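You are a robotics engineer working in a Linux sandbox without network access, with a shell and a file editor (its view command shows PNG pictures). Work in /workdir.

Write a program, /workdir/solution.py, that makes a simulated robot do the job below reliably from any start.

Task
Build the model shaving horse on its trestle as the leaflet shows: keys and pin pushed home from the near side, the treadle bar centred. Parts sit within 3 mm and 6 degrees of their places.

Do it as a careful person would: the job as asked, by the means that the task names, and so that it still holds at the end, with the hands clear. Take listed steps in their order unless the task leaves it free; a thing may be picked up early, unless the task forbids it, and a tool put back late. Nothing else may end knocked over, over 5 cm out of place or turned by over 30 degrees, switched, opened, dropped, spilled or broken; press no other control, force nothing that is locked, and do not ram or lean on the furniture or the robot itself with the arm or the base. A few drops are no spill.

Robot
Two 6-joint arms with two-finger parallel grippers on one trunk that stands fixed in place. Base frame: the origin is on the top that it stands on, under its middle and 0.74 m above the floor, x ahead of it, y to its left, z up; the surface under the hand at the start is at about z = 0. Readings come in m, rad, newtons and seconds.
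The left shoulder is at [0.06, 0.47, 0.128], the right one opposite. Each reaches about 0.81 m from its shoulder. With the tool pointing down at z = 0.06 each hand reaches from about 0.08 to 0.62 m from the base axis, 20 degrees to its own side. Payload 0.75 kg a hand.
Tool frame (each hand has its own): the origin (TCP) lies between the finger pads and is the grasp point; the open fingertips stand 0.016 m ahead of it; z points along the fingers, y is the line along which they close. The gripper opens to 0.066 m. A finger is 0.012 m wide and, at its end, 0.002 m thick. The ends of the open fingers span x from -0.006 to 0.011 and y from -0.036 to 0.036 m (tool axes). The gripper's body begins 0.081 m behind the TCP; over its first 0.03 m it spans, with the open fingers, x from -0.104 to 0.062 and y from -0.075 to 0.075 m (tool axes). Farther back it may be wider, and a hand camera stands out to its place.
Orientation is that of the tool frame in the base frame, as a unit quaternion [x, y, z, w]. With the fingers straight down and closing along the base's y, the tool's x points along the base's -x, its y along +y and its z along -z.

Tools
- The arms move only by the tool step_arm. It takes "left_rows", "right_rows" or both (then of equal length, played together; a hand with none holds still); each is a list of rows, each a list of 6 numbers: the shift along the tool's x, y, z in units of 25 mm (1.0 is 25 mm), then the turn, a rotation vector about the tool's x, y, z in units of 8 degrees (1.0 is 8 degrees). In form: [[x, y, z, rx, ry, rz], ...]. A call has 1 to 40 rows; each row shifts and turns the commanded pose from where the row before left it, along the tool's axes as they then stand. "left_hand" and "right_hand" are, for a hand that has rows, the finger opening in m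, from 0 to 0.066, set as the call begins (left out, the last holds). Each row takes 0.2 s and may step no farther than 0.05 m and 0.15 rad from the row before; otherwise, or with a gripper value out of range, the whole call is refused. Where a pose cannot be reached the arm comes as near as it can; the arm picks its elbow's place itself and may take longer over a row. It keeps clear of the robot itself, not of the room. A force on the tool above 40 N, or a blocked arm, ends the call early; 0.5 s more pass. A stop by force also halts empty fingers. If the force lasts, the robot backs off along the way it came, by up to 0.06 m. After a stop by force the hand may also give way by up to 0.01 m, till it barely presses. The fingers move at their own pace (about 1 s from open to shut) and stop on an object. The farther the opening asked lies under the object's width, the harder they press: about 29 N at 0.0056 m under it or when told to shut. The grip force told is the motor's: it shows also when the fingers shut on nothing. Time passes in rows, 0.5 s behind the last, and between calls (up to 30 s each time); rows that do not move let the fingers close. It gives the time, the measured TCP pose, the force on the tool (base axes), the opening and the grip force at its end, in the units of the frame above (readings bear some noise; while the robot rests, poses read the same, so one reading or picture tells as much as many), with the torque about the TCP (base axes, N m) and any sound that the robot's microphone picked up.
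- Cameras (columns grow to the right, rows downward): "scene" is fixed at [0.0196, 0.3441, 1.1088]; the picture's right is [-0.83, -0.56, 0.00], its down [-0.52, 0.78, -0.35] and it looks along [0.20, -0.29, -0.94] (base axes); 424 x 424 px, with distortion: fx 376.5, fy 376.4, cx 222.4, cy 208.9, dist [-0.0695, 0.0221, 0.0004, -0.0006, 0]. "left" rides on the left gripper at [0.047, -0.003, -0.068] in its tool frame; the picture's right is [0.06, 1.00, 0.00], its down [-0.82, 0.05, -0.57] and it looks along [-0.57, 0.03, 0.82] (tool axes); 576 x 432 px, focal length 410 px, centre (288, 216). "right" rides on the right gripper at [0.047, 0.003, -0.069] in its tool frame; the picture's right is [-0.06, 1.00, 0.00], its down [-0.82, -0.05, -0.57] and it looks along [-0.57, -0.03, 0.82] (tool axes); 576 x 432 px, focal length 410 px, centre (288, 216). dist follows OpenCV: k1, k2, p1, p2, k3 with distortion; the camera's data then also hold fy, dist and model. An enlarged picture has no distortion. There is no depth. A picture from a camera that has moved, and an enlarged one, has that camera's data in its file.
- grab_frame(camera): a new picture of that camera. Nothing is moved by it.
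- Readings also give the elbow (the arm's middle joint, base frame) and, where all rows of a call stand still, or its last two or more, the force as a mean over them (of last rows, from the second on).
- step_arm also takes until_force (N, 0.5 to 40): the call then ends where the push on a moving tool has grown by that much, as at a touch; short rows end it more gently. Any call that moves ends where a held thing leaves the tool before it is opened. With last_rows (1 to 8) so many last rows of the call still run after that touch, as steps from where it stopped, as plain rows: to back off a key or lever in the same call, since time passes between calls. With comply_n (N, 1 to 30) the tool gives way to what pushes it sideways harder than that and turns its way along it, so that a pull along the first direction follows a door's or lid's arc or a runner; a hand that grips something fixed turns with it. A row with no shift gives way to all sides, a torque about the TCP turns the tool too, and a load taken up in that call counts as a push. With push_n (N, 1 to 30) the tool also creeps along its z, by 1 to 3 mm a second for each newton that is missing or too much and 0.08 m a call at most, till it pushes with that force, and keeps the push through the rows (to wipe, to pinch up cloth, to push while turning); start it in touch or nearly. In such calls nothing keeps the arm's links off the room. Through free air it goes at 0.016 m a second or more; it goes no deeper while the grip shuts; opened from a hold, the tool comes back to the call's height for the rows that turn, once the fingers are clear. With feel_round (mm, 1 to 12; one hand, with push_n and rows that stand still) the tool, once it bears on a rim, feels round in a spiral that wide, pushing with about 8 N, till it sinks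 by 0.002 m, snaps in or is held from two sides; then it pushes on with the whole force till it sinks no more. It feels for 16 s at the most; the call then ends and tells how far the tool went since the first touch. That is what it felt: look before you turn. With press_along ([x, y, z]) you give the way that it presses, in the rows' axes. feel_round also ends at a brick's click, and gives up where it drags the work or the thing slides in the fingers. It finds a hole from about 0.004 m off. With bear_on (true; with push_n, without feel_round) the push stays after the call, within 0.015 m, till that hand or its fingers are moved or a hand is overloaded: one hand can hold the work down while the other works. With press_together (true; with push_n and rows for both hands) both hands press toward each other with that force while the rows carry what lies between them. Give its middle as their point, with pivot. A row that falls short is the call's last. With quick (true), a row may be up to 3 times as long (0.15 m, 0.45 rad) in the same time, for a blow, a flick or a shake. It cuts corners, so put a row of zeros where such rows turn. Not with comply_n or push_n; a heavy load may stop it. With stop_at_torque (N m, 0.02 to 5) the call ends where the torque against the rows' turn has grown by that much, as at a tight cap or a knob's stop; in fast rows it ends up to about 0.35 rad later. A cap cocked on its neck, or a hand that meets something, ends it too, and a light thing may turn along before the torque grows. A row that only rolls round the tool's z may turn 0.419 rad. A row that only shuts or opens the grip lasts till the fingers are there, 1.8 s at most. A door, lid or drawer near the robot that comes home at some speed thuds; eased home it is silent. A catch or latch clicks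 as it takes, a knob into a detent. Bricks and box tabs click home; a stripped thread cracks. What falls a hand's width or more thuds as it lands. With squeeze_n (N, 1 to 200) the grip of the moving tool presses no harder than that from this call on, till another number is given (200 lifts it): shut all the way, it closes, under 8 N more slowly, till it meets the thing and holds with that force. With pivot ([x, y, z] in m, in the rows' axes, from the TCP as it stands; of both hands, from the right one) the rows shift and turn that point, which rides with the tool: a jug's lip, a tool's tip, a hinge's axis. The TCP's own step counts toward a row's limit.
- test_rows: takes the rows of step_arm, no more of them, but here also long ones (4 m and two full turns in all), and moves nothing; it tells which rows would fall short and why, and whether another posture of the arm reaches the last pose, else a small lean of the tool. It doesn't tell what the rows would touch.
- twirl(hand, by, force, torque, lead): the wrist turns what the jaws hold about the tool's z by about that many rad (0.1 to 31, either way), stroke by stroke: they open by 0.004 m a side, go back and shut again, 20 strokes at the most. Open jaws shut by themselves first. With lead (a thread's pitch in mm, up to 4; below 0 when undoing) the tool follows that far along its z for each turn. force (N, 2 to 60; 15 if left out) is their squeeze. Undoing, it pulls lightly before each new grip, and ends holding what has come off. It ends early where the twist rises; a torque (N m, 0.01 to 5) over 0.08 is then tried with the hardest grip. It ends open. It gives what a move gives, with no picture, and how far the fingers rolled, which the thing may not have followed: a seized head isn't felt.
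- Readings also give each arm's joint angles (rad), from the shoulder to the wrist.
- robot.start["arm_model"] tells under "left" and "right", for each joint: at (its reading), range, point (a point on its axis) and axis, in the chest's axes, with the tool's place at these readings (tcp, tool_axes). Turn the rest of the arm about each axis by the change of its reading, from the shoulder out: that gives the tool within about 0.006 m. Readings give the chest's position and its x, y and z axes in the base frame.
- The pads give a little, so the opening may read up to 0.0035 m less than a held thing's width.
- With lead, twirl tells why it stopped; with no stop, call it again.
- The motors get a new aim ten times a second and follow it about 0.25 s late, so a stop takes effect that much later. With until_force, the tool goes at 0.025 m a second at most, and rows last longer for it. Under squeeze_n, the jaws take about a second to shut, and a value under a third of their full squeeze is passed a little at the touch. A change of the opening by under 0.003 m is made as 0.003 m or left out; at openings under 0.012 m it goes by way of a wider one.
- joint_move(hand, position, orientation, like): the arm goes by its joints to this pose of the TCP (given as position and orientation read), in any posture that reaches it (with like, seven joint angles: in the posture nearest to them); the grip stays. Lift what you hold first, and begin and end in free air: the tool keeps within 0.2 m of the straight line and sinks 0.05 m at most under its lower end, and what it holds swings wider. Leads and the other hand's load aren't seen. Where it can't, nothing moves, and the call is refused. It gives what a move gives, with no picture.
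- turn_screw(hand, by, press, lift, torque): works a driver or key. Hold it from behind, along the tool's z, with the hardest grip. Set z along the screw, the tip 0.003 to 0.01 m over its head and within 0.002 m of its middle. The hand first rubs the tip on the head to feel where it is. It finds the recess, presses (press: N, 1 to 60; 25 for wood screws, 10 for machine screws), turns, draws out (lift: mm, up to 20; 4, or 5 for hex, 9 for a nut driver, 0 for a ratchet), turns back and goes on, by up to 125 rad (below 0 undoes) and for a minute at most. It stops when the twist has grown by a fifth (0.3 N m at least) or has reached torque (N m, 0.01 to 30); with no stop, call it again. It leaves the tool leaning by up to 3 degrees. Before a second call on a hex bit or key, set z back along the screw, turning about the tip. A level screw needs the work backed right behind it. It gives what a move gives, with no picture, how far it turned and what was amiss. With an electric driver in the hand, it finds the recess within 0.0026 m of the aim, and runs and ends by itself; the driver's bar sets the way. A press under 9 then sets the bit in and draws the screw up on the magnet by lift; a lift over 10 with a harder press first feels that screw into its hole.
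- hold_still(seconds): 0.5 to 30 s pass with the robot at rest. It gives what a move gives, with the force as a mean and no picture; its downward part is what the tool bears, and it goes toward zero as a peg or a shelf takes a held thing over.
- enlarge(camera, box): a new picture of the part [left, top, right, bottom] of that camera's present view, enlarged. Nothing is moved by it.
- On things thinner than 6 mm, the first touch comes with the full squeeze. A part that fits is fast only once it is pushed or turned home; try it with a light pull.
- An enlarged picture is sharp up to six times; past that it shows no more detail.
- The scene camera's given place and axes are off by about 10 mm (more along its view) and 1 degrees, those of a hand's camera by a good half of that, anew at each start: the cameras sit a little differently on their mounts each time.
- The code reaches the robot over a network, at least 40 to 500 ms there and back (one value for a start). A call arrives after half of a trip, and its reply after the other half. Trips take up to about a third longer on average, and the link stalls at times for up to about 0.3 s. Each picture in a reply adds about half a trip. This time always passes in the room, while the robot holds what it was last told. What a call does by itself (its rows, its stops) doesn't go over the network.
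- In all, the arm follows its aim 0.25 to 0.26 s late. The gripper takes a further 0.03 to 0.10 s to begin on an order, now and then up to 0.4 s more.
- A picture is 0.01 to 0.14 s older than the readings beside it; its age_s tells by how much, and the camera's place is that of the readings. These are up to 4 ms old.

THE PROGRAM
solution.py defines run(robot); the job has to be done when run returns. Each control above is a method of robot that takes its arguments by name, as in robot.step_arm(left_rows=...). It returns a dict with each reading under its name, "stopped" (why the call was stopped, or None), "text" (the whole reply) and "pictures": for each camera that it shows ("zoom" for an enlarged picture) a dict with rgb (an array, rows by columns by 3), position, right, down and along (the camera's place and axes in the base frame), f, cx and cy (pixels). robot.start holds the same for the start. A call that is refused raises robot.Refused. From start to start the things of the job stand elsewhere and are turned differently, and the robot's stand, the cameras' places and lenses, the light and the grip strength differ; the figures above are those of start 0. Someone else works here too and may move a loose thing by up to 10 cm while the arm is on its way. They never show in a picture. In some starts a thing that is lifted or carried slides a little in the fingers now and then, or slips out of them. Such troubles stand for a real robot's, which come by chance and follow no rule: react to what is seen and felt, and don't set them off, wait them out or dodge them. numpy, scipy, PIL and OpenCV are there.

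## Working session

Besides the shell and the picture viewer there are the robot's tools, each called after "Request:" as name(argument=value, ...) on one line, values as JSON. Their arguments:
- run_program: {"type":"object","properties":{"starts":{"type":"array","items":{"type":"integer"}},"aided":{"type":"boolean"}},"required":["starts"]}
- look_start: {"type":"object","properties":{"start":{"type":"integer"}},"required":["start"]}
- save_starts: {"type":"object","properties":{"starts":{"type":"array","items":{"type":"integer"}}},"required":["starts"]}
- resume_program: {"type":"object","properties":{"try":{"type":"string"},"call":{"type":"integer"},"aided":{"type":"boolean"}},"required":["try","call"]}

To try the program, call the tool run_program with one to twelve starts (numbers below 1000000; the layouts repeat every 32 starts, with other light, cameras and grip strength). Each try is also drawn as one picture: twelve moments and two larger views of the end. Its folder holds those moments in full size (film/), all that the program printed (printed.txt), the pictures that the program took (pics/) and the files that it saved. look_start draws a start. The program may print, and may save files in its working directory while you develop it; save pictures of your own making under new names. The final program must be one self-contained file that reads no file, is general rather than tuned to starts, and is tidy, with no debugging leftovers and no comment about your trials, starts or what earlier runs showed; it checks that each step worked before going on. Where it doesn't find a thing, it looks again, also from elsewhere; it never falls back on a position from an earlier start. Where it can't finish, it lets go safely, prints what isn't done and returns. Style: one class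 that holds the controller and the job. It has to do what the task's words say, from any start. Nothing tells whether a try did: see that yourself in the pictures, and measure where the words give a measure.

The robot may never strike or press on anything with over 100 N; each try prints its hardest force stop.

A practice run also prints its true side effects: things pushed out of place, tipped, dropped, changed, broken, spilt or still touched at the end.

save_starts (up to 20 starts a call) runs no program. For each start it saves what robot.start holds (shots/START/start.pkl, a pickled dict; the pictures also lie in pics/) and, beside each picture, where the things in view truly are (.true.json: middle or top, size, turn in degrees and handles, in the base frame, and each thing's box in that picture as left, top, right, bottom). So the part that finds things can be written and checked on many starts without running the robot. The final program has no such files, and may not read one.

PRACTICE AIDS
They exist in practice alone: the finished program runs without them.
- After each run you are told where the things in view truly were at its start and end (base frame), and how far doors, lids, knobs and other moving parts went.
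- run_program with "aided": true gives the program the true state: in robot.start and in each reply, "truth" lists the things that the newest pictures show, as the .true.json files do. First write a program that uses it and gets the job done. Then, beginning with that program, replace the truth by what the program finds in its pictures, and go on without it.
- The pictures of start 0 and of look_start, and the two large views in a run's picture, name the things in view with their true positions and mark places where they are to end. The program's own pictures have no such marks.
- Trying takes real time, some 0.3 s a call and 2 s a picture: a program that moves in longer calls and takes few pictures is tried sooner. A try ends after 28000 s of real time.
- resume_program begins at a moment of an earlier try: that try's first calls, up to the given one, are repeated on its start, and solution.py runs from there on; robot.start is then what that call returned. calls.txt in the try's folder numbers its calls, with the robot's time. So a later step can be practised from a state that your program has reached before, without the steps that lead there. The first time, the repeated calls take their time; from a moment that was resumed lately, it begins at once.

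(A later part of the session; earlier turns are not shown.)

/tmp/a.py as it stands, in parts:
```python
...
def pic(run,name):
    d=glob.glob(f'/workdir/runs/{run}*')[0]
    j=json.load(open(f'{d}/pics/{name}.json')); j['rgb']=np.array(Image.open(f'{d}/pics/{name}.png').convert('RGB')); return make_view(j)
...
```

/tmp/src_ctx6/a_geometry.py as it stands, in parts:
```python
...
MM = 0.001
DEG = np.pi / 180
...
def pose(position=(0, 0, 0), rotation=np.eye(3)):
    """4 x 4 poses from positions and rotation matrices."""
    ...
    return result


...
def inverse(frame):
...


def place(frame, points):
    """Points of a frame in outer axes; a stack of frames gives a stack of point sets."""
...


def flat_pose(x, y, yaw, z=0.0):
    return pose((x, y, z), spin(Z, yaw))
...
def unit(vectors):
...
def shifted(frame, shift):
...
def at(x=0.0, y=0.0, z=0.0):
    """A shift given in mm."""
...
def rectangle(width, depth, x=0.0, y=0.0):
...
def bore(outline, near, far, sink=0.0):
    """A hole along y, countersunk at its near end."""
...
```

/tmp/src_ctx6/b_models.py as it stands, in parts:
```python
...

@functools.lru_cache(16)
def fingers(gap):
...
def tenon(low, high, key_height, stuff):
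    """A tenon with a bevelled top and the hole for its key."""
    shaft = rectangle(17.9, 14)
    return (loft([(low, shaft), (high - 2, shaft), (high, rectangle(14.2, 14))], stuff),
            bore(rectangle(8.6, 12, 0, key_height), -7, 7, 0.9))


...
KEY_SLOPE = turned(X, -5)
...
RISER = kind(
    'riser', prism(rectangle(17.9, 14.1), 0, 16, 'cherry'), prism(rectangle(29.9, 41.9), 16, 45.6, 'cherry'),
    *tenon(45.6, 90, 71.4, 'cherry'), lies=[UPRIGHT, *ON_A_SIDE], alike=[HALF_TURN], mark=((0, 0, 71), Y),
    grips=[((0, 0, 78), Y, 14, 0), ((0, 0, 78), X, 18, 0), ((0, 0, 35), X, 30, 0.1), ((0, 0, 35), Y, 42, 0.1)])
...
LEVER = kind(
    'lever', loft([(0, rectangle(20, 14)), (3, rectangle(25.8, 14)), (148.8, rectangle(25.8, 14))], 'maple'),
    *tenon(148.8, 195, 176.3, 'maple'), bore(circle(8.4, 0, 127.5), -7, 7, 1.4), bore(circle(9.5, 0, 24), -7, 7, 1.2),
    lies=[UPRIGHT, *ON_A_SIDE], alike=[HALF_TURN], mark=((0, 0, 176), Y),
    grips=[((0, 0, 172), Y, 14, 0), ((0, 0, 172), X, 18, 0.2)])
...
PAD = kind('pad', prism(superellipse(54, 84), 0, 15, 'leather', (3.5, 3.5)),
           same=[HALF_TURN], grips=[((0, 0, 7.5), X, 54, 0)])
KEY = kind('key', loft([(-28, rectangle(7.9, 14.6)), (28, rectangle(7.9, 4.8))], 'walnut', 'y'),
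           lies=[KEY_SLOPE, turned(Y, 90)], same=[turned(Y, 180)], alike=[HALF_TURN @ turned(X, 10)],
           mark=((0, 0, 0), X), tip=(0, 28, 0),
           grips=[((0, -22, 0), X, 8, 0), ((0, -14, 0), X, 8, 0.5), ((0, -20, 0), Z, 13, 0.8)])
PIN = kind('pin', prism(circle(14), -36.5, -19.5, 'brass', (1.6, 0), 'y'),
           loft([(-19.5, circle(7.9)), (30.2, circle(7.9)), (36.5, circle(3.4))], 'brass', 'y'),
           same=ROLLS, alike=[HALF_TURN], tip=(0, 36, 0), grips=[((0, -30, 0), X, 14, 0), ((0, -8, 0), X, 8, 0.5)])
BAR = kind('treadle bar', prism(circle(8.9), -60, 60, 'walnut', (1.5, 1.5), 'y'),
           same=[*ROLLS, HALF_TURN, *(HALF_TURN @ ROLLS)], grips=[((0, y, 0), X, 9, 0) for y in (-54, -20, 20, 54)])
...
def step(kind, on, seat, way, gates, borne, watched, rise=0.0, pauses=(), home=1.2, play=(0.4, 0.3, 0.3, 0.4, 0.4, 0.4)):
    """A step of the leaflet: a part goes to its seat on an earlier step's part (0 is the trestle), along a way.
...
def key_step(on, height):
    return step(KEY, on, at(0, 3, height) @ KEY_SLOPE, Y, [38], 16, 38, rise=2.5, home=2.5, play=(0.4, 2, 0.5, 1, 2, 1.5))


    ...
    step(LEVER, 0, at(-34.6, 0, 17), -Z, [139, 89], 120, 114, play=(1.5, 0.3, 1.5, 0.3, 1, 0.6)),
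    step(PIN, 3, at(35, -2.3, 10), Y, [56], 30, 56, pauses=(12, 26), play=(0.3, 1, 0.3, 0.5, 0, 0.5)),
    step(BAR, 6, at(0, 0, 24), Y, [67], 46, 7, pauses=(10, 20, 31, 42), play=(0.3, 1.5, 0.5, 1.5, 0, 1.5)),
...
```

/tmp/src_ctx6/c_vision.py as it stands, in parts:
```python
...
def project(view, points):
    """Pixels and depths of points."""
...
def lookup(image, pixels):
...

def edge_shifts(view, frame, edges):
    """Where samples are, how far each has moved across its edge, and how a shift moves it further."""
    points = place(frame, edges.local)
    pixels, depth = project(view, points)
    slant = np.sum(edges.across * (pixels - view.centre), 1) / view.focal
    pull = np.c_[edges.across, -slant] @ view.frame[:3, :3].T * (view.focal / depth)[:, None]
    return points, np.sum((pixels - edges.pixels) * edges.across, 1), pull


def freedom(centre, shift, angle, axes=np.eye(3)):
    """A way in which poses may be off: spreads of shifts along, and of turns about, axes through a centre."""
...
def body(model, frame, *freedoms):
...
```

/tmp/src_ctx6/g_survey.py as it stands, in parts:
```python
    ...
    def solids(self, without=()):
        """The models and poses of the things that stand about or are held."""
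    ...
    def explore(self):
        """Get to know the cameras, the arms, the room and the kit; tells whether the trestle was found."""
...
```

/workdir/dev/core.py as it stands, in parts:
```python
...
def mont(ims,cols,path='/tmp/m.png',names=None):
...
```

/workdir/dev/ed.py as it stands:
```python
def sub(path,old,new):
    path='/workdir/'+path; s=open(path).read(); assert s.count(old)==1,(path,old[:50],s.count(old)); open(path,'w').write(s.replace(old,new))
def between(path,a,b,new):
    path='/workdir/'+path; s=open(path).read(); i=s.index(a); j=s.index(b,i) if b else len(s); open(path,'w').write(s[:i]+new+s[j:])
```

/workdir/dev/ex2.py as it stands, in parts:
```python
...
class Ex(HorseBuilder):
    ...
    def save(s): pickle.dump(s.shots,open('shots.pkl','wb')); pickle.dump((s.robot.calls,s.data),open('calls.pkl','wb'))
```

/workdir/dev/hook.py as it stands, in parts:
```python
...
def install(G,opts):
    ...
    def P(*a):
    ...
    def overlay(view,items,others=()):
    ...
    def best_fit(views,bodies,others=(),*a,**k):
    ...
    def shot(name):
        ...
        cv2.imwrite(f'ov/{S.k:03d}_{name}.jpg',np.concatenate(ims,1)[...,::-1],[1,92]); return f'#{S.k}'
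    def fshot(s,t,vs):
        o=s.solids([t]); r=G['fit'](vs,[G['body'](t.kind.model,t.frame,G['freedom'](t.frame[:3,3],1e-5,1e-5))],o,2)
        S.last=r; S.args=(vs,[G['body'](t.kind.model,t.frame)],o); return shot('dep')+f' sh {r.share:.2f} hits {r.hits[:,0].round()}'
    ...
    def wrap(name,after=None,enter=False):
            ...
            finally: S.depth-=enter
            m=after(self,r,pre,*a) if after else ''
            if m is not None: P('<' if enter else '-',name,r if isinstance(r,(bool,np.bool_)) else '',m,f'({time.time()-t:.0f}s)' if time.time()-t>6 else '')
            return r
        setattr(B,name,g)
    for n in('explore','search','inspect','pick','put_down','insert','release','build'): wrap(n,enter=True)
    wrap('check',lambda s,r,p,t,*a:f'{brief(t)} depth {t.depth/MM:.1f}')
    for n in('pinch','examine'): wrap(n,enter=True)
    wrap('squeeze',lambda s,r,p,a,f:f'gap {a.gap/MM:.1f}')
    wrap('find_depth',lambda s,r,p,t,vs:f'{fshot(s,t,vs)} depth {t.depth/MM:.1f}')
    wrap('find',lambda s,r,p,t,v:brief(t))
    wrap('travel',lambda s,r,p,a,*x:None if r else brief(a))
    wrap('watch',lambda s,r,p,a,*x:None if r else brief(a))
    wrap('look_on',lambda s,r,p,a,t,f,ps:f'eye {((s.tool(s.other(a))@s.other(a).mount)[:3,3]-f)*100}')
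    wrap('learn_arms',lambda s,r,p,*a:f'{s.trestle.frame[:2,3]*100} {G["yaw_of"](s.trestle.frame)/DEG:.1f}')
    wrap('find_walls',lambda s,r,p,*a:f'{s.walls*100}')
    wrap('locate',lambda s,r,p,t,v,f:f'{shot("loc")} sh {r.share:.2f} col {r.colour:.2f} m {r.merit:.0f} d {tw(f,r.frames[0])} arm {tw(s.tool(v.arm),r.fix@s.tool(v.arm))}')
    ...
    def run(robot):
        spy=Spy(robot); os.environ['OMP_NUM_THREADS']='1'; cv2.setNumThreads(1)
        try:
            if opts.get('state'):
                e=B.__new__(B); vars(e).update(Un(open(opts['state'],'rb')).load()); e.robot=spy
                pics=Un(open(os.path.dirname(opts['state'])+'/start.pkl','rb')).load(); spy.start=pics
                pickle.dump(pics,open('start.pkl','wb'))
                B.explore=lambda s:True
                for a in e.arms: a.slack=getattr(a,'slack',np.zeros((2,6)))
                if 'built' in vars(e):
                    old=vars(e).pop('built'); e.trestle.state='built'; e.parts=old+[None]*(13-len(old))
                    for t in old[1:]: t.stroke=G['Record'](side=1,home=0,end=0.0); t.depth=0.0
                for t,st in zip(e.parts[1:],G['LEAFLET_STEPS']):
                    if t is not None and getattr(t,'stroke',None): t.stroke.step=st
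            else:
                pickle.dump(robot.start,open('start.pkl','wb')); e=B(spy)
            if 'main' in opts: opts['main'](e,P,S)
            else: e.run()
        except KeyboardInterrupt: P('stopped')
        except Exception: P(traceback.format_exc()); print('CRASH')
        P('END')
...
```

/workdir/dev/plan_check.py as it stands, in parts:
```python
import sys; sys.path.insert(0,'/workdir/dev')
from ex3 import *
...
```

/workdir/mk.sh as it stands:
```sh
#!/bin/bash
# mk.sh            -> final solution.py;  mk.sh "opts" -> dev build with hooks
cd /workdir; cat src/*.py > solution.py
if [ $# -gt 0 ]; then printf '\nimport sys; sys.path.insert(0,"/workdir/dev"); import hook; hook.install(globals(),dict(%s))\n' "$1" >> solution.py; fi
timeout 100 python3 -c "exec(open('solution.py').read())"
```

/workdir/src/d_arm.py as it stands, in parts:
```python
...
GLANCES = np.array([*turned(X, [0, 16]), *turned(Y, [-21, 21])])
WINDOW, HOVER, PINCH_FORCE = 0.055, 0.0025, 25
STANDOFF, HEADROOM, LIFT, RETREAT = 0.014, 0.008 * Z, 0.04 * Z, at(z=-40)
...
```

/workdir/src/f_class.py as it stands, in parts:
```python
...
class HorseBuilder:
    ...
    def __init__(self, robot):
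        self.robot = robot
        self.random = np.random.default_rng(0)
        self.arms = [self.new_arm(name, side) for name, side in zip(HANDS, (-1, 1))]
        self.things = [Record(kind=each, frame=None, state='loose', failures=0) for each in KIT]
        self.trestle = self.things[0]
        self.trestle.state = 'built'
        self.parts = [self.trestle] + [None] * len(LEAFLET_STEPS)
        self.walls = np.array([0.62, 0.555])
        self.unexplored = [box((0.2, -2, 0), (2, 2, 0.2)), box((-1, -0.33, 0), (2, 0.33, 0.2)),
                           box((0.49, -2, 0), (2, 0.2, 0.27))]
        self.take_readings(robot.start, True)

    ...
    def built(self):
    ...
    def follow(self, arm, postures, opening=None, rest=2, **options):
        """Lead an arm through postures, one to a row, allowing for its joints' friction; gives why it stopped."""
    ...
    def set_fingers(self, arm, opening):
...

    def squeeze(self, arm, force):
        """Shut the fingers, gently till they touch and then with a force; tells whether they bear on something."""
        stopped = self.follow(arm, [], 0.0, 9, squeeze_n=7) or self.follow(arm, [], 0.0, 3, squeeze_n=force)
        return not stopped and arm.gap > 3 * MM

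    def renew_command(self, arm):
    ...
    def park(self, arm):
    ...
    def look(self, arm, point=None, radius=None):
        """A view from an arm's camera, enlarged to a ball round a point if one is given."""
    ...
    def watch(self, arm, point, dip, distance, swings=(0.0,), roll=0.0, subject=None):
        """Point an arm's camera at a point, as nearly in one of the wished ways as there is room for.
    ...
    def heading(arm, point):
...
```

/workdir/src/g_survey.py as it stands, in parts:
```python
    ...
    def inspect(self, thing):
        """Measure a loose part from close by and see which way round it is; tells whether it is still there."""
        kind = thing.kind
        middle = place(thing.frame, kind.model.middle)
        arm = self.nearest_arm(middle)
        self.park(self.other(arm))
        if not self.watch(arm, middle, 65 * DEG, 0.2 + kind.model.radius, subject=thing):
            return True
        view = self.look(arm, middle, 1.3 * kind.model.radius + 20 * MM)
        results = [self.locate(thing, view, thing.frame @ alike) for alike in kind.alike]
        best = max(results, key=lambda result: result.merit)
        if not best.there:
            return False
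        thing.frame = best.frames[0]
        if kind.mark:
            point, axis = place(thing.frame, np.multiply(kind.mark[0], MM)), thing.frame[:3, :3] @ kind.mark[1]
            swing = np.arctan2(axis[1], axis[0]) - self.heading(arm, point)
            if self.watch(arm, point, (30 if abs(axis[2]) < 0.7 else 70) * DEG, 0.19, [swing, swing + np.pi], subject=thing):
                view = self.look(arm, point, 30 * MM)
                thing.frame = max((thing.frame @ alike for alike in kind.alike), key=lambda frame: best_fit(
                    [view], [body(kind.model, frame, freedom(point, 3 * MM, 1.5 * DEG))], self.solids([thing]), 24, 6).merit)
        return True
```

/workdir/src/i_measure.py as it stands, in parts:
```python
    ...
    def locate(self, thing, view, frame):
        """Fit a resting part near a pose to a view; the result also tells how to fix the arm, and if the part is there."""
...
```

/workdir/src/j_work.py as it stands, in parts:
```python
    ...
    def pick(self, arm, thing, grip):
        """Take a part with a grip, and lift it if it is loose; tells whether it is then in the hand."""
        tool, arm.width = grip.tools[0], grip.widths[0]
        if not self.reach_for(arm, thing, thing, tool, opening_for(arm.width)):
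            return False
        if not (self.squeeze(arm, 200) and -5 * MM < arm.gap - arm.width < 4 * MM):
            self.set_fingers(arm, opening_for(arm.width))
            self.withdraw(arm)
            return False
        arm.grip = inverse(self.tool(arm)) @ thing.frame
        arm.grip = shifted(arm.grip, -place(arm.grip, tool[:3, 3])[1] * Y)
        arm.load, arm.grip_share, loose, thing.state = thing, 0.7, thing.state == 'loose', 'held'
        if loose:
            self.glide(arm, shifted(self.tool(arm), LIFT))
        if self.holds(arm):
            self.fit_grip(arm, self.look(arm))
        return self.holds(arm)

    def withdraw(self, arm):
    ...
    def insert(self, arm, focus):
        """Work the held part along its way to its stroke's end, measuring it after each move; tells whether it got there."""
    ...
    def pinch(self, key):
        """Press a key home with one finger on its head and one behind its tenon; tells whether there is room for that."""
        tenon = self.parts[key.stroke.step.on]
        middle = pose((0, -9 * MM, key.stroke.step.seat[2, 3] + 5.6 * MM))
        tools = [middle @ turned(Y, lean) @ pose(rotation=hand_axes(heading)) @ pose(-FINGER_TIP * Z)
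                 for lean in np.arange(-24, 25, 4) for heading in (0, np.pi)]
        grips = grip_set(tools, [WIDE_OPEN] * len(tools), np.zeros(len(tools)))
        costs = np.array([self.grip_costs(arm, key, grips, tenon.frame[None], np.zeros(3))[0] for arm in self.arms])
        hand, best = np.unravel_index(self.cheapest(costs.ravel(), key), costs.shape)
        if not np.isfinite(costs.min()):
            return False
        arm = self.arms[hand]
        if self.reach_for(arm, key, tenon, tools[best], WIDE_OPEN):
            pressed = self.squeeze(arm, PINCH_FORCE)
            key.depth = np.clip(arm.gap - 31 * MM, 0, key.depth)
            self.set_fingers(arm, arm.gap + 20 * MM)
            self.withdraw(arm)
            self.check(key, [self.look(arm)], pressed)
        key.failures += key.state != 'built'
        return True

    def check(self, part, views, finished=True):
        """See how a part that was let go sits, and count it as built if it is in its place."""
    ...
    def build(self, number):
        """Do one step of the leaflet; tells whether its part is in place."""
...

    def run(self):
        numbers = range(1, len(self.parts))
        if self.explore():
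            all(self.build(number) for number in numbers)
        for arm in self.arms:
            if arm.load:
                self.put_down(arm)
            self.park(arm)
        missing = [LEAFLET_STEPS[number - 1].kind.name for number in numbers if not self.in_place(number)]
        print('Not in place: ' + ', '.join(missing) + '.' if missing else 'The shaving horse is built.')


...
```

View /tmp/m.png

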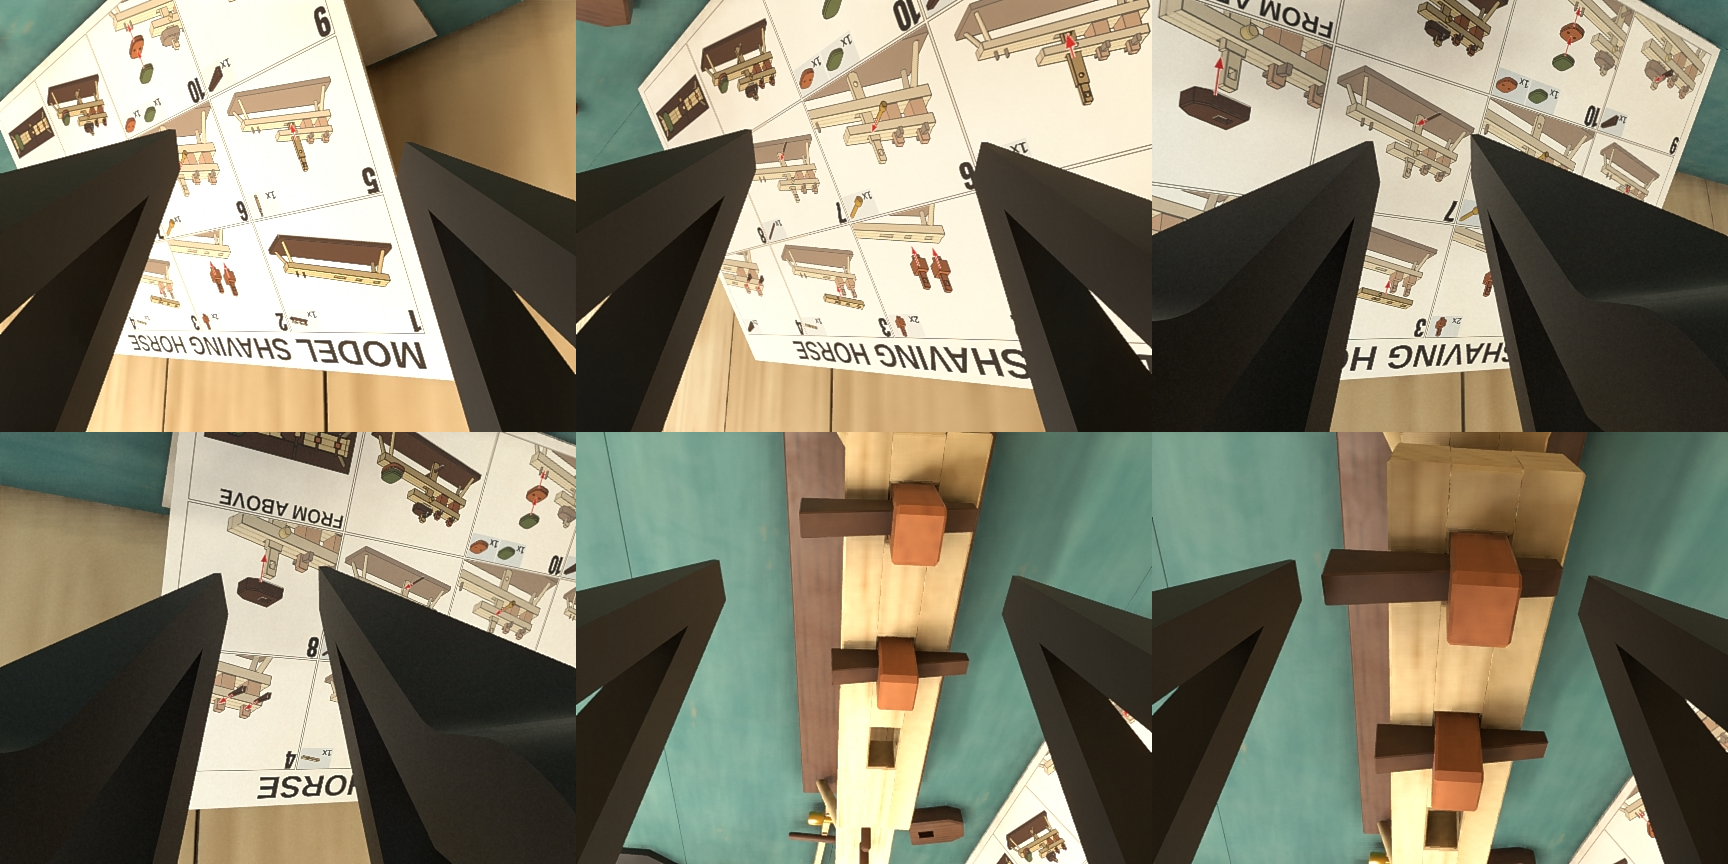

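```bash
cd /workdir && cat > dev/exp3.py <<'EOF'
import numpy as np,pickle,cv2
def main(e,P,S):
    globals().update({k:v for k,v in S.G.items() if k not in('main',)})
    L,R=e.arms; F=e.things[1].frame
    e.park(L)
    for x,rad in ((0.155,0.04),(0.05,0.04)):
        p=place(F,[x,-0.071,0.045])
        if e.watch(R,p,35*DEG,0.2): e.look(R,p,rad); P('leaflet',S.n)
EOF
./mk.sh "state='/workdir/runs/024_start3/state625.pkl',n0=625,main=__import__('exp3').main"
```

```text
(no output)
```

Request:
resume_program(try="024_start3", call=625)

```text
start 3: the program ran to its end; ended at 1289 s after 6 calls; force stops 0; side effects: none; picture: runs/026_start3/film.png
truly, at the start (base frame, m): model trestle middle [0.342, 0.025, 0.064], turned -84.0 degrees; cherry riser middle [0.474, 0.131, 0.045], turned 76.0 degrees; cherry riser middle [0.615, 0.489, 0.045], turned -120.0 degrees; slotted bridge middle [0.362, 0.381, 0.01], turned -96.0 degrees; walnut horse head middle [0.466, -0.236, 0.011], turned 19.0 degrees; brass pivot pin middle [0.346, -0.236, 0.016], turned -91.0 degrees; walnut treadle bar middle [0.348, -0.278, 0.016], turned -91.0 degrees; tapered walnut key middle [0.347, -0.32, 0.017], turned -91.0 degrees; tapered walnut key middle [0.187, -0.346, 0.005], turned 54.0 degrees; tapered walnut key middle [0.455, -0.497, 0.005], turned 89.0 degrees; cherry seat board middle [0.454, -0.371, 0.007], turned -137.0 degrees; green leather seat pad middle [0.232, 0.323, 0.008], turned -16.0 degrees; pin rest middle [0.347, -0.32, 0.007], turned -91.0 degrees; leaflet middle [0.637, -0.144, 0.133], turned -91.0 degrees; slotted block middle [0.447, 0.37, 0.012], turned -90.0 degrees
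truly, at the end (base frame, m): model trestle middle [0.343, 0.025, 0.064], turned -84.0 degrees; cherry riser middle [0.327, 0.179, 0.136], turned -84.0 degrees; cherry riser middle [0.333, 0.119, 0.136], turned -85.0 degrees; slotted bridge middle [0.336, 0.094, 0.147], turned -84.0 degrees; maple lever middle [0.447, 0.31, 0.105], turned -90.0 degrees; walnut horse head middle [0.466, -0.236, 0.011], turned 19.0 degrees; brass pivot pin middle [0.346, -0.236, 0.016], turned -91.0 degrees; walnut treadle bar middle [0.348, -0.278, 0.016], turned -91.0 degrees; tapered walnut key middle [0.32, 0.177, 0.164], turned -83.0 degrees; tapered walnut key middle [0.336, 0.118, 0.162], turned -83.0 degrees; tapered walnut key middle [0.521, 0.487, 0.005], turned 157.0 degrees; cherry seat board middle [0.456, -0.433, 0.007], turned -127.0 degrees; green leather seat pad middle [0.232, 0.323, 0.008], turned -16.0 degrees; leaflet middle [0.637, -0.144, 0.133], turned -91.0 degrees; pin rest middle [0.347, -0.32, 0.007], turned -91.0 degrees; slotted block middle [0.447, 0.37, 0.012], turned -90.0 degrees
```

```bash
cd /workdir && ls runs/026_start3/pics | grep png | tail -3; python3 - <<'EOF'
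from PIL import Image
import glob
fs=sorted(glob.glob('runs/026_start3/pics/*zoom.png'))[-2:]
ims=[Image.open(f).convert('RGB') for f in fs]
print([i.size for i in ims])
W,H=960,720
m=Image.new('RGB',(W*2,H))
for i,im in enumerate(ims): m.paste(im.resize((W,H),Image.BICUBIC).rotate(180),(i*W,0))
m.save('/tmp/m.png')
EOF
```

```text
686_zoom.png
688_zoom.png
[(576, 432), (576, 432)]
```

View /tmp/m.png

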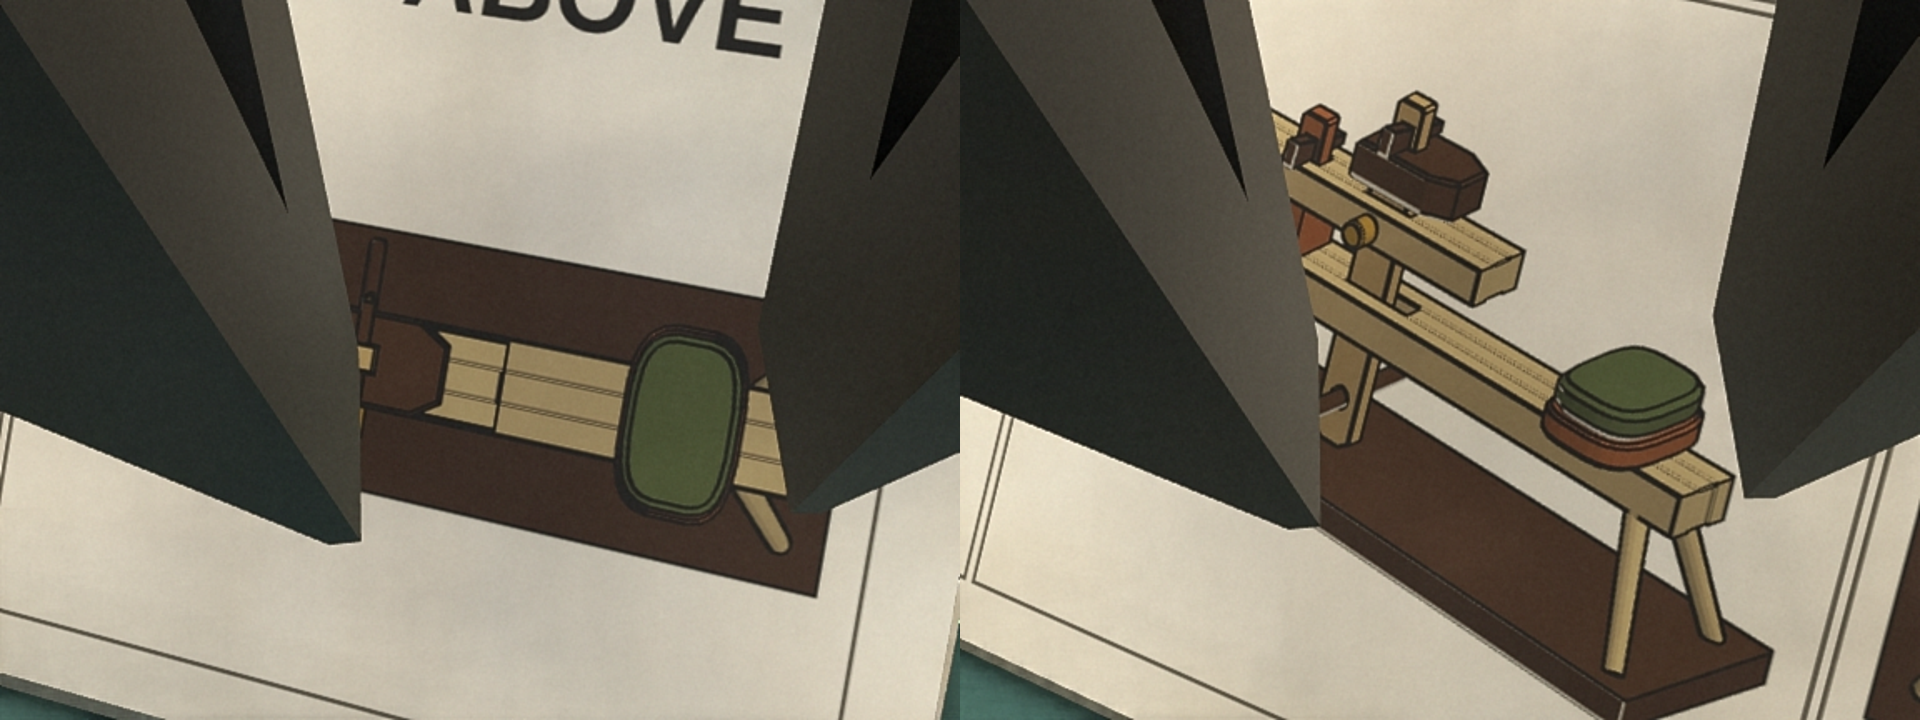

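```bash
cd /workdir && sed -i 's/((0.155,0.04),(0.05,0.04))/((0.132,0.028),)/; s/\[x,-0.071,0.045\]/[x,-0.072,0.043]/' dev/exp3.py && ./mk.sh "state='/workdir/runs/024_start3/state625.pkl',n0=625,main=__import__('exp3').main"
```

```text
(no output)
```

Request:
resume_program(try="024_start3", call=625)

```text
start 3: the program ran to its end; ended at 1286 s after 4 calls; force stops 0; side effects: none; picture: runs/027_start3/film.png
truly, at the start (base frame, m): model trestle middle [0.342, 0.025, 0.064], turned -84.0 degrees; cherry riser middle [0.474, 0.131, 0.045], turned 76.0 degrees; cherry riser middle [0.615, 0.489, 0.045], turned -120.0 degrees; slotted bridge middle [0.362, 0.381, 0.01], turned -96.0 degrees; walnut horse head middle [0.466, -0.236, 0.011], turned 19.0 degrees; brass pivot pin middle [0.346, -0.236, 0.016], turned -91.0 degrees; walnut treadle bar middle [0.348, -0.278, 0.016], turned -91.0 degrees; tapered walnut key middle [0.347, -0.32, 0.017], turned -91.0 degrees; tapered walnut key middle [0.187, -0.346, 0.005], turned 54.0 degrees; tapered walnut key middle [0.455, -0.497, 0.005], turned 89.0 degrees; cherry seat board middle [0.454, -0.371, 0.007], turned -137.0 degrees; green leather seat pad middle [0.232, 0.323, 0.008], turned -16.0 degrees; pin rest middle [0.347, -0.32, 0.007], turned -91.0 degrees; leaflet middle [0.637, -0.144, 0.133], turned -91.0 degrees; slotted block middle [0.447, 0.37, 0.012], turned -90.0 degrees
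truly, at the end (base frame, m): model trestle middle [0.343, 0.025, 0.064], turned -84.0 degrees; cherry riser middle [0.327, 0.179, 0.136], turned -84.0 degrees; cherry riser middle [0.333, 0.119, 0.136], turned -85.0 degrees; slotted bridge middle [0.336, 0.094, 0.147], turned -84.0 degrees; maple lever middle [0.447, 0.31, 0.105], turned -90.0 degrees; walnut horse head middle [0.466, -0.236, 0.011], turned 19.0 degrees; brass pivot pin middle [0.346, -0.236, 0.016], turned -91.0 degrees; walnut treadle bar middle [0.348, -0.278, 0.016], turned -91.0 degrees; tapered walnut key middle [0.32, 0.177, 0.164], turned -83.0 degrees; tapered walnut key middle [0.336, 0.118, 0.162], turned -83.0 degrees; tapered walnut key middle [0.521, 0.487, 0.005], turned 157.0 degrees; cherry seat board middle [0.456, -0.433, 0.007], turned -127.0 degrees; green leather seat pad middle [0.232, 0.323, 0.008], turned -16.0 degrees; pin rest middle [0.347, -0.32, 0.007], turned -91.0 degrees; leaflet middle [0.637, -0.144, 0.133], turned -91.0 degrees; slotted block middle [0.447, 0.37, 0.012], turned -90.0 degrees
```

```bash
cd /workdir && python3 - <<'EOF'
from PIL import Image
import glob,numpy as np
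f=sorted(glob.glob('runs/027_start3/pics/*zoom.png'))[-1]
im=Image.open(f).convert('RGB').resize((1440,1080),Image.BICUBIC).rotate(180)
a=(np.array(im)/255.)**0.55*255
Image.fromarray(a.astype(np.uint8)).save('/tmp/m.png')
EOF
```

```text
(no output)
```

View /tmp/m.png

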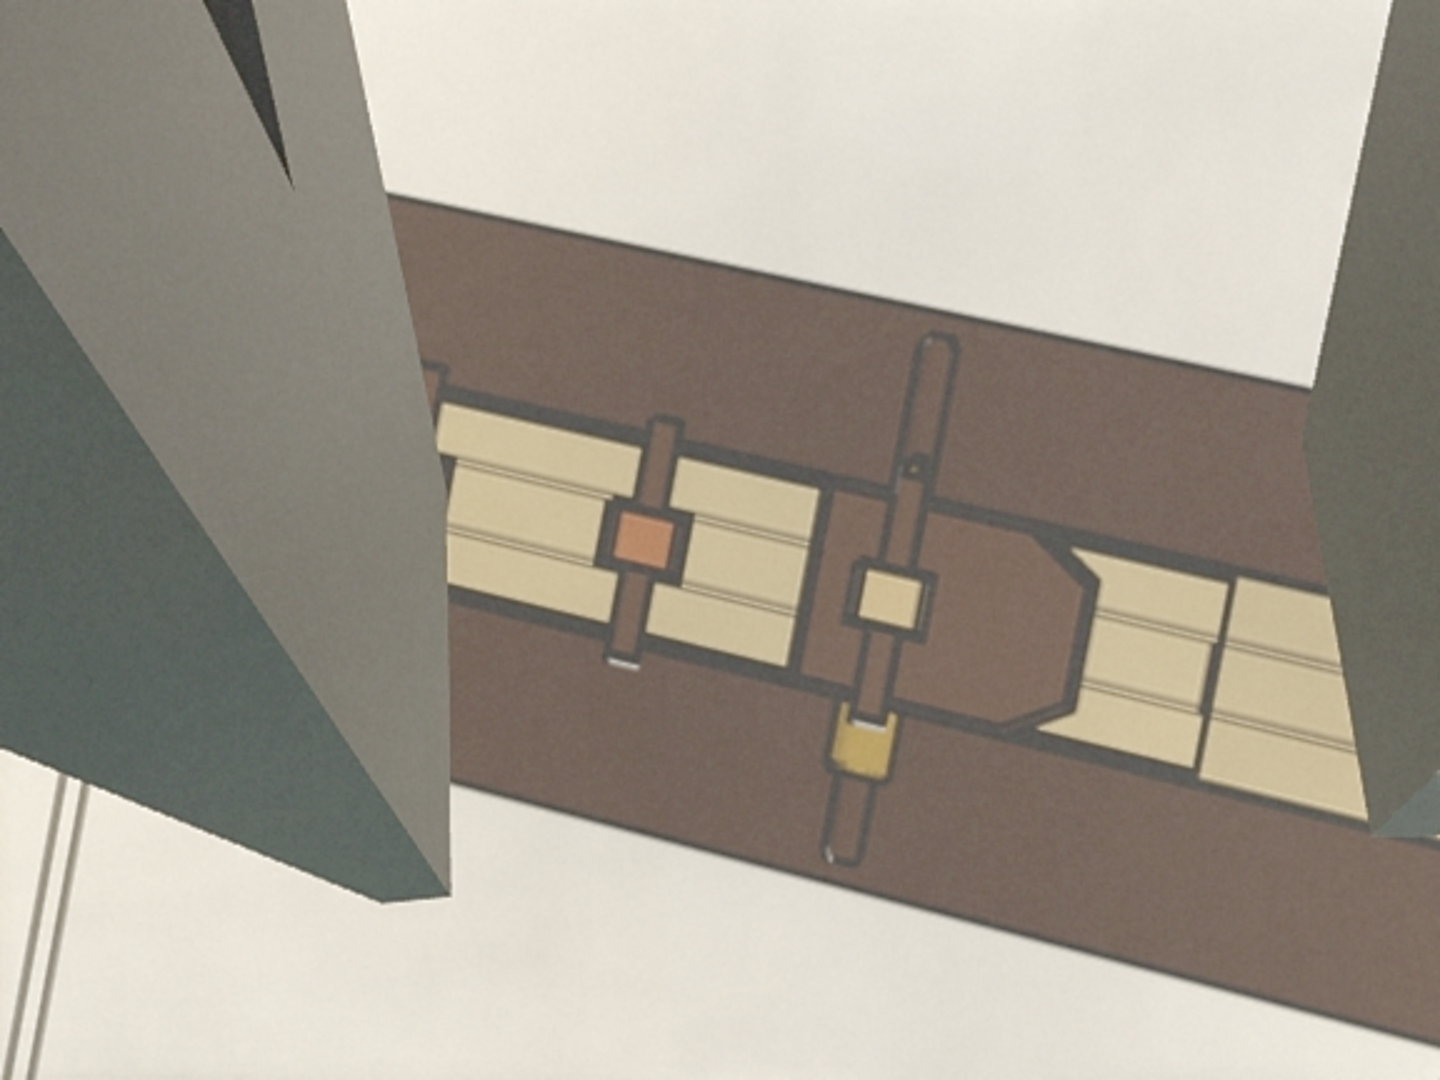

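```bash
cd /workdir
cat > /tmp/e.py <<'EOF'
import sys; sys.path.insert(0,'/workdir/dev')
from ed import *
sub('src/b_models.py',"step(KEY, on, at(0, 3, height) @ KEY_SLOPE, Y, [38], 16, 38, rise=2.5, home=2.5, play=(0.4, 2, 0.5, 1, 2, 1.5))","step(KEY, on, at(0, 1, height) @ KEY_SLOPE, Y, [36], 16, 36, rise=2.5, home=1.3, play=(0.4, 1.5, 0.5, 1, 2, 1.5))")
sub('src/b_models.py',"step(PIN, 3, at(35, -2.3, 10), Y, [56], 30, 56,","step(PIN, 3, at(35, -3.6, 10), Y, [54.7], 30, 55,")
sub('src/d_arm.py',"WINDOW, HOVER, PINCH_FORCE = 0.055, 0.0025, 25","WINDOW, HOVER, PINCH_GAP = 0.055, 0.0025, 0.0325")
sub('src/j_work.py',"pose((0, -9 * MM, key","pose((0, -10 * MM, key")
sub('src/j_work.py','''            pressed = self.squeeze(arm, PINCH_FORCE)
            key.depth = np.clip(arm.gap - 31 * MM, 0, key.depth)
            self.set_fingers(arm, arm.gap + 20 * MM)
            self.withdraw(arm)
            self.check(key, [self.look(arm)], pressed)
''','''            self.set_fingers(arm, PINCH_GAP - min(key.pinches, 3) * MM)
            key.depth, key.pinches = np.clip(arm.gap - PINCH_GAP - 1 * MM, 0, key.depth), key.pinches + 1
            self.set_fingers(arm, arm.gap + 20 * MM)
            self.withdraw(arm)
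            self.check(key, [self.look(arm)])
''')
sub('src/j_work.py','''        key.failures += key.state != 'built'
''','''        key.failures += key.state != 'built'
        key.pinches *= key.state != 'built'
''')
sub('src/f_class.py',"state='loose', failures=0)","state='loose', failures=0, pinches=0)")
sub('src/f_class.py','''    def squeeze(self, arm, force):
        """Shut the fingers, gently till they touch and then with a force; tells whether they bear on something."""
        stopped = self.follow(arm, [], 0.0, 9, squeeze_n=7) or self.follow(arm, [], 0.0, 3, squeeze_n=force)
        return not stopped and arm.gap > 3 * MM
''','''    def squeeze(self, arm):
        """Shut the fingers, gently till they touch and then firmly; tells whether nothing stopped them."""
        stopped = self.follow(arm, [], 0.0, 9, squeeze_n=7)
        return not (self.follow(arm, [], None if stopped else 0.0, 3, squeeze_n=200) or stopped)
''')
sub('src/j_work.py',"self.squeeze(arm, 200)","self.squeeze(arm)")
sub('dev/hook.py',"wrap('squeeze',lambda s,r,p,a,f:f'gap {a.gap/MM:.1f}')","wrap('squeeze',lambda s,r,p,a:f'gap {a.gap/MM:.1f}')")
sub('dev/hook.py',"                for a in e.arms: a.slack","                for t in e.things: t.pinches=getattr(t,'pinches',0)\n                for a in e.arms: a.slack")
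sub('src/c_vision.py','''def edge_shifts(view''','''def mouth_excess(view, face):
    """By how much, in width and height together, a key hole's mouth in the middle of a face is larger than the hole."""
    excess = 0.0
    for across, along, size in ((X, Z, KEY_HOLE[0]), (Z, X, KEY_HOLE[1])):
        steps = np.arange(-size / 2 - 2.6, size / 2 + 2.6, 0.1)
        points = (steps[:, None, None] * across + np.linspace(-3, 3, 40)[:, None] * along) * MM
        profile = lookup(view.tone, project(view, place(face, points))[0]).mean(1)
        slope = np.linalg.norm(profile[4:] - profile[:-4], axis=1)
        edges = steps[3:-3][(slope[1:-1] > 0.25) & (slope[1:-1] >= np.maximum(slope[:-2], slope[2:]))]
        excess += edges.max(initial=size / 2) - edges.min(initial=-size / 2) - size
    return excess * MM


def edge_shifts(view''')
sub('src/b_models.py',"bore(rectangle(8.6, 12, 0, key_height), -7, 7, 0.9))","bore(rectangle(*KEY_HOLE, 0, key_height), -7, 7, 0.9))")
sub('src/b_models.py','''@functools.lru_cache(16)''','''KEY_HOLE = (8.6, 12)


@functools.lru_cache(16)''')
sub('src/b_models.py',"mark=((0, 0, 71), Y)","mark=((0, 0, 71.4), Y)")
sub('src/b_models.py',"mark=((0, 0, 176), Y)","mark=((0, 0, 176.3), Y)")
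between('src/g_survey.py',"        results = [self.locate(thing, view, thing.frame @ alike)",None,'''        results = sorted((self.locate(thing, view, thing.frame @ alike) for alike in kind.alike), key=lambda each: -each.merit)
        if not results[0].there:
            return False
        thing.frame = results[0].frames[0]
        if kind.mark and (kind is not KEY or results[1].merit > 0.7 * results[0].merit):
            self.read_mark(arm, thing)
        return True

    def read_mark(self, arm, thing):
        """See which way round a part is: a key by its taper, a tenon by the side on which its hole is countersunk."""
        kind, mark = thing.kind, at(*thing.kind.mark[0])
        point, axis = (thing.frame @ mark)[:3, 3], thing.frame[:3, :3] @ kind.mark[1]
        swing = np.arctan2(axis[1], axis[0]) - self.heading(arm, point)
        if not self.watch(arm, point, (30 if abs(axis[2]) < 0.7 else 70) * DEG, 0.19, [swing, swing + np.pi], subject=thing):
            return
        view, frames = self.look(arm, point, 30 * MM), thing.frame @ np.array(kind.alike)
        results = [best_fit([view], [body(kind.model, frame, freedom(point, 3 * MM, 1.5 * DEG))], self.solids([thing]), 24, 6)
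                   for frame in frames]
        best = np.argmax([result.merit for result in results])
        if kind is not KEY:
            facing = int(place(inverse(frames[0]), view.frame[:3, 3])[1] > 0)
            face = results[best].frames[0] @ mark @ at(y=-7 if best == facing else 7)
            best = facing if mouth_excess(view, face) > 1.3 * MM else 1 - facing
        thing.frame = frames[best]
''')
sub('dev/hook.py',"    def fshot(s,t,vs):","""    me=G['mouth_excess']
    def mouth(view,face):
        r=me(view,face); P(f'MOUTH {r/MM:.2f} eye {view.frame[:3,3]} face {face[:3,3]}',shot('mouth'))
        pickle.dump(dict(rgb=view.rgb,frame=view.frame,focal=view.focal,centre=view.centre,size=view.size,face=face,truth=S.truth),open(f'mouth{S.n}.pkl','wb')); return r
    G['mouth_excess']=mouth
    def fshot(s,t,vs):""")
EOF
python3 /tmp/e.py; cat > /tmp/a2.py <<'EOF'
import sys; sys.path.insert(0,'/tmp')
from a import *
ims=[]
for run,n,K,F,zz,px in [('024',f'{k}_zoom',LEVER,flat_pose(0.447,0.31,-90*DEG,0.008),176.3,(293,203)) for k in (685,700,721,736)]+[('022','081_zoom',RISER,flat_pose(0.474,0.131,76*DEG,0),71.4,None)]:
    v=pic(run,n); p=place(F,[0,0,zz*MM])
    px=(288,216) if px is None else px
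    ray=unit(v.frame[:3,:3]@np.r_[(np.array(px)-v.centre)/v.focal,1]); d=np.linalg.norm(p-v.frame[:3,3])
    F=shifted(F,v.frame[:3,3]+ray*d-p); p=place(F,[0,0,zz*MM])
    r=best_fit([v],[body(K.model,F,freedom(p,5*MM,3*DEG))],(),24,12)
    s=np.sign(place(inverse(r.frames[0]),v.frame[:3,3])[1])
    print(n,s,r.share,mouth_excess(v,r.frames[0]@at(0,7*s,zz))/MM)
    ims.append(overlay(v,[(K.model,r.frames[0])],1))
mont(ims[3:],2)
EOF
OMP_NUM_THREADS=1 timeout 200 python3 /tmp/a2.py
```

```text
685_zoom -1.0 0.7051564960906964 3.199999999999905
700_zoom -1.0 0.6996475823671916 4.199999999999912
721_zoom -1.0 0.6998612304620053 3.8999999999999133
736_zoom -1.0 0.6915771767079981 3.199999999999905
081_zoom 1.0 0.761230463235132 0.19999999999994778
```

View /tmp/m.png

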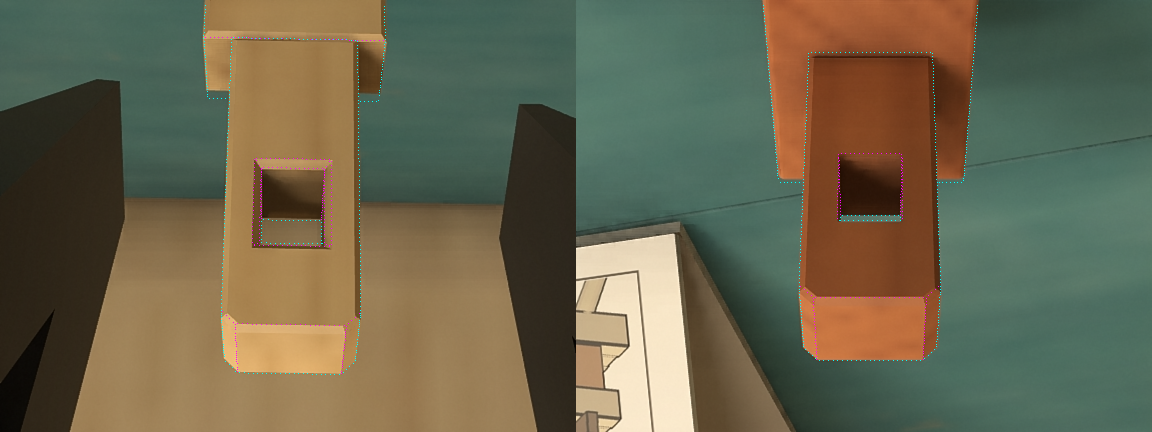

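```bash
cd /workdir && cat > /tmp/e.py <<'EOF'
import sys; sys.path.insert(0,'/workdir/dev')
from ed import *
sub('src/g_survey.py',"> 1.3 * MM else 1 - facing","> 1.7 * MM else 1 - facing")
sub('src/j_work.py','''    def run(self):
        numbers = range(1, len(self.parts))
        if self.explore():
            all(self.build(number) for number in numbers)
''','''    def review(self):
        """Measure again all that later work may have shaken loose; tells whether it is still in place."""
        for part in self.built[1:]:
            if any(part.kind is kind for kind in (KEY, PIN, BAR, PAD)):
                part.state = 'started'
                self.check(part, None)
        return len(self.built) == len(self.parts)

    def run(self):
        numbers = range(1, len(self.parts))
        for _ in range(4 * self.explore()):
            if not all(self.build(number) for number in numbers) or self.review():
                break
''')
EOF
python3 /tmp/e.py; ./mk.sh "state='/workdir/runs/024_start3/state625.pkl',n0=625"
```

```text
(no output)
```

Request:
resume_program(try="024_start3", call=625, aided=true)

```text
start 3: the program ran to its end; ended at 1609 s after 182 calls; force stops 0; side effects: sh pin is still touched; picture: runs/028_start3/film.png
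truly, at the start (base frame, m): model trestle middle [0.342, 0.025, 0.064], turned -84.0 degrees; cherry riser middle [0.474, 0.131, 0.045], turned 76.0 degrees; cherry riser middle [0.615, 0.489, 0.045], turned -120.0 degrees; slotted bridge middle [0.362, 0.381, 0.01], turned -96.0 degrees; walnut horse head middle [0.466, -0.236, 0.011], turned 19.0 degrees; brass pivot pin middle [0.346, -0.236, 0.016], turned -91.0 degrees; walnut treadle bar middle [0.348, -0.278, 0.016], turned -91.0 degrees; tapered walnut key middle [0.347, -0.32, 0.017], turned -91.0 degrees; tapered walnut key middle [0.187, -0.346, 0.005], turned 54.0 degrees; tapered walnut key middle [0.455, -0.497, 0.005], turned 89.0 degrees; cherry seat board middle [0.454, -0.371, 0.007], turned -137.0 degrees; green leather seat pad middle [0.232, 0.323, 0.008], turned -16.0 degrees; pin rest middle [0.347, -0.32, 0.007], turned -91.0 degrees; leaflet middle [0.637, -0.144, 0.133], turned -91.0 degrees; slotted block middle [0.447, 0.37, 0.012], turned -90.0 degrees
truly, at the end (base frame, m): model trestle middle [0.344, 0.025, 0.064], turned -84.0 degrees; cherry riser middle [0.329, 0.178, 0.137], turned -84.0 degrees; cherry riser middle [0.334, 0.118, 0.137], turned -84.0 degrees; slotted bridge middle [0.336, 0.093, 0.147], turned -85.0 degrees; maple lever middle [0.34, 0.058, 0.116], turned -85.0 degrees; walnut horse head middle [0.466, -0.236, 0.011], turned 19.0 degrees; brass pivot pin middle [0.321, -0.383, 0.296], turned 111.0 degrees; walnut treadle bar middle [0.348, -0.278, 0.016], turned -91.0 degrees; tapered walnut key middle [0.319, 0.176, 0.165], turned -85.0 degrees; tapered walnut key middle [0.332, 0.117, 0.163], turned -85.0 degrees; tapered walnut key middle [0.521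, 0.487, 0.005], turned 157.0 degrees; cherry seat board middle [0.456, -0.433, 0.007], turned -127.0 degrees; green leather seat pad middle [0.232, 0.323, 0.008], turned -16.0 degrees; pin rest middle [0.347, -0.32, 0.007], turned -91.0 degrees; slotted block middle [0.446, 0.37, 0.012], turned -90.0 degrees; paint carton middle [0.319, -0.655, 0.01], turned -86.0 degrees
truly, parts that move: tan card box inner wall turns from 90 (shut) to 0 (open) degrees: -0 at the start, -0 to -0 on the way, -0 at the end
Not in place: pin, treadle bar, head, key, seat, pad.
```

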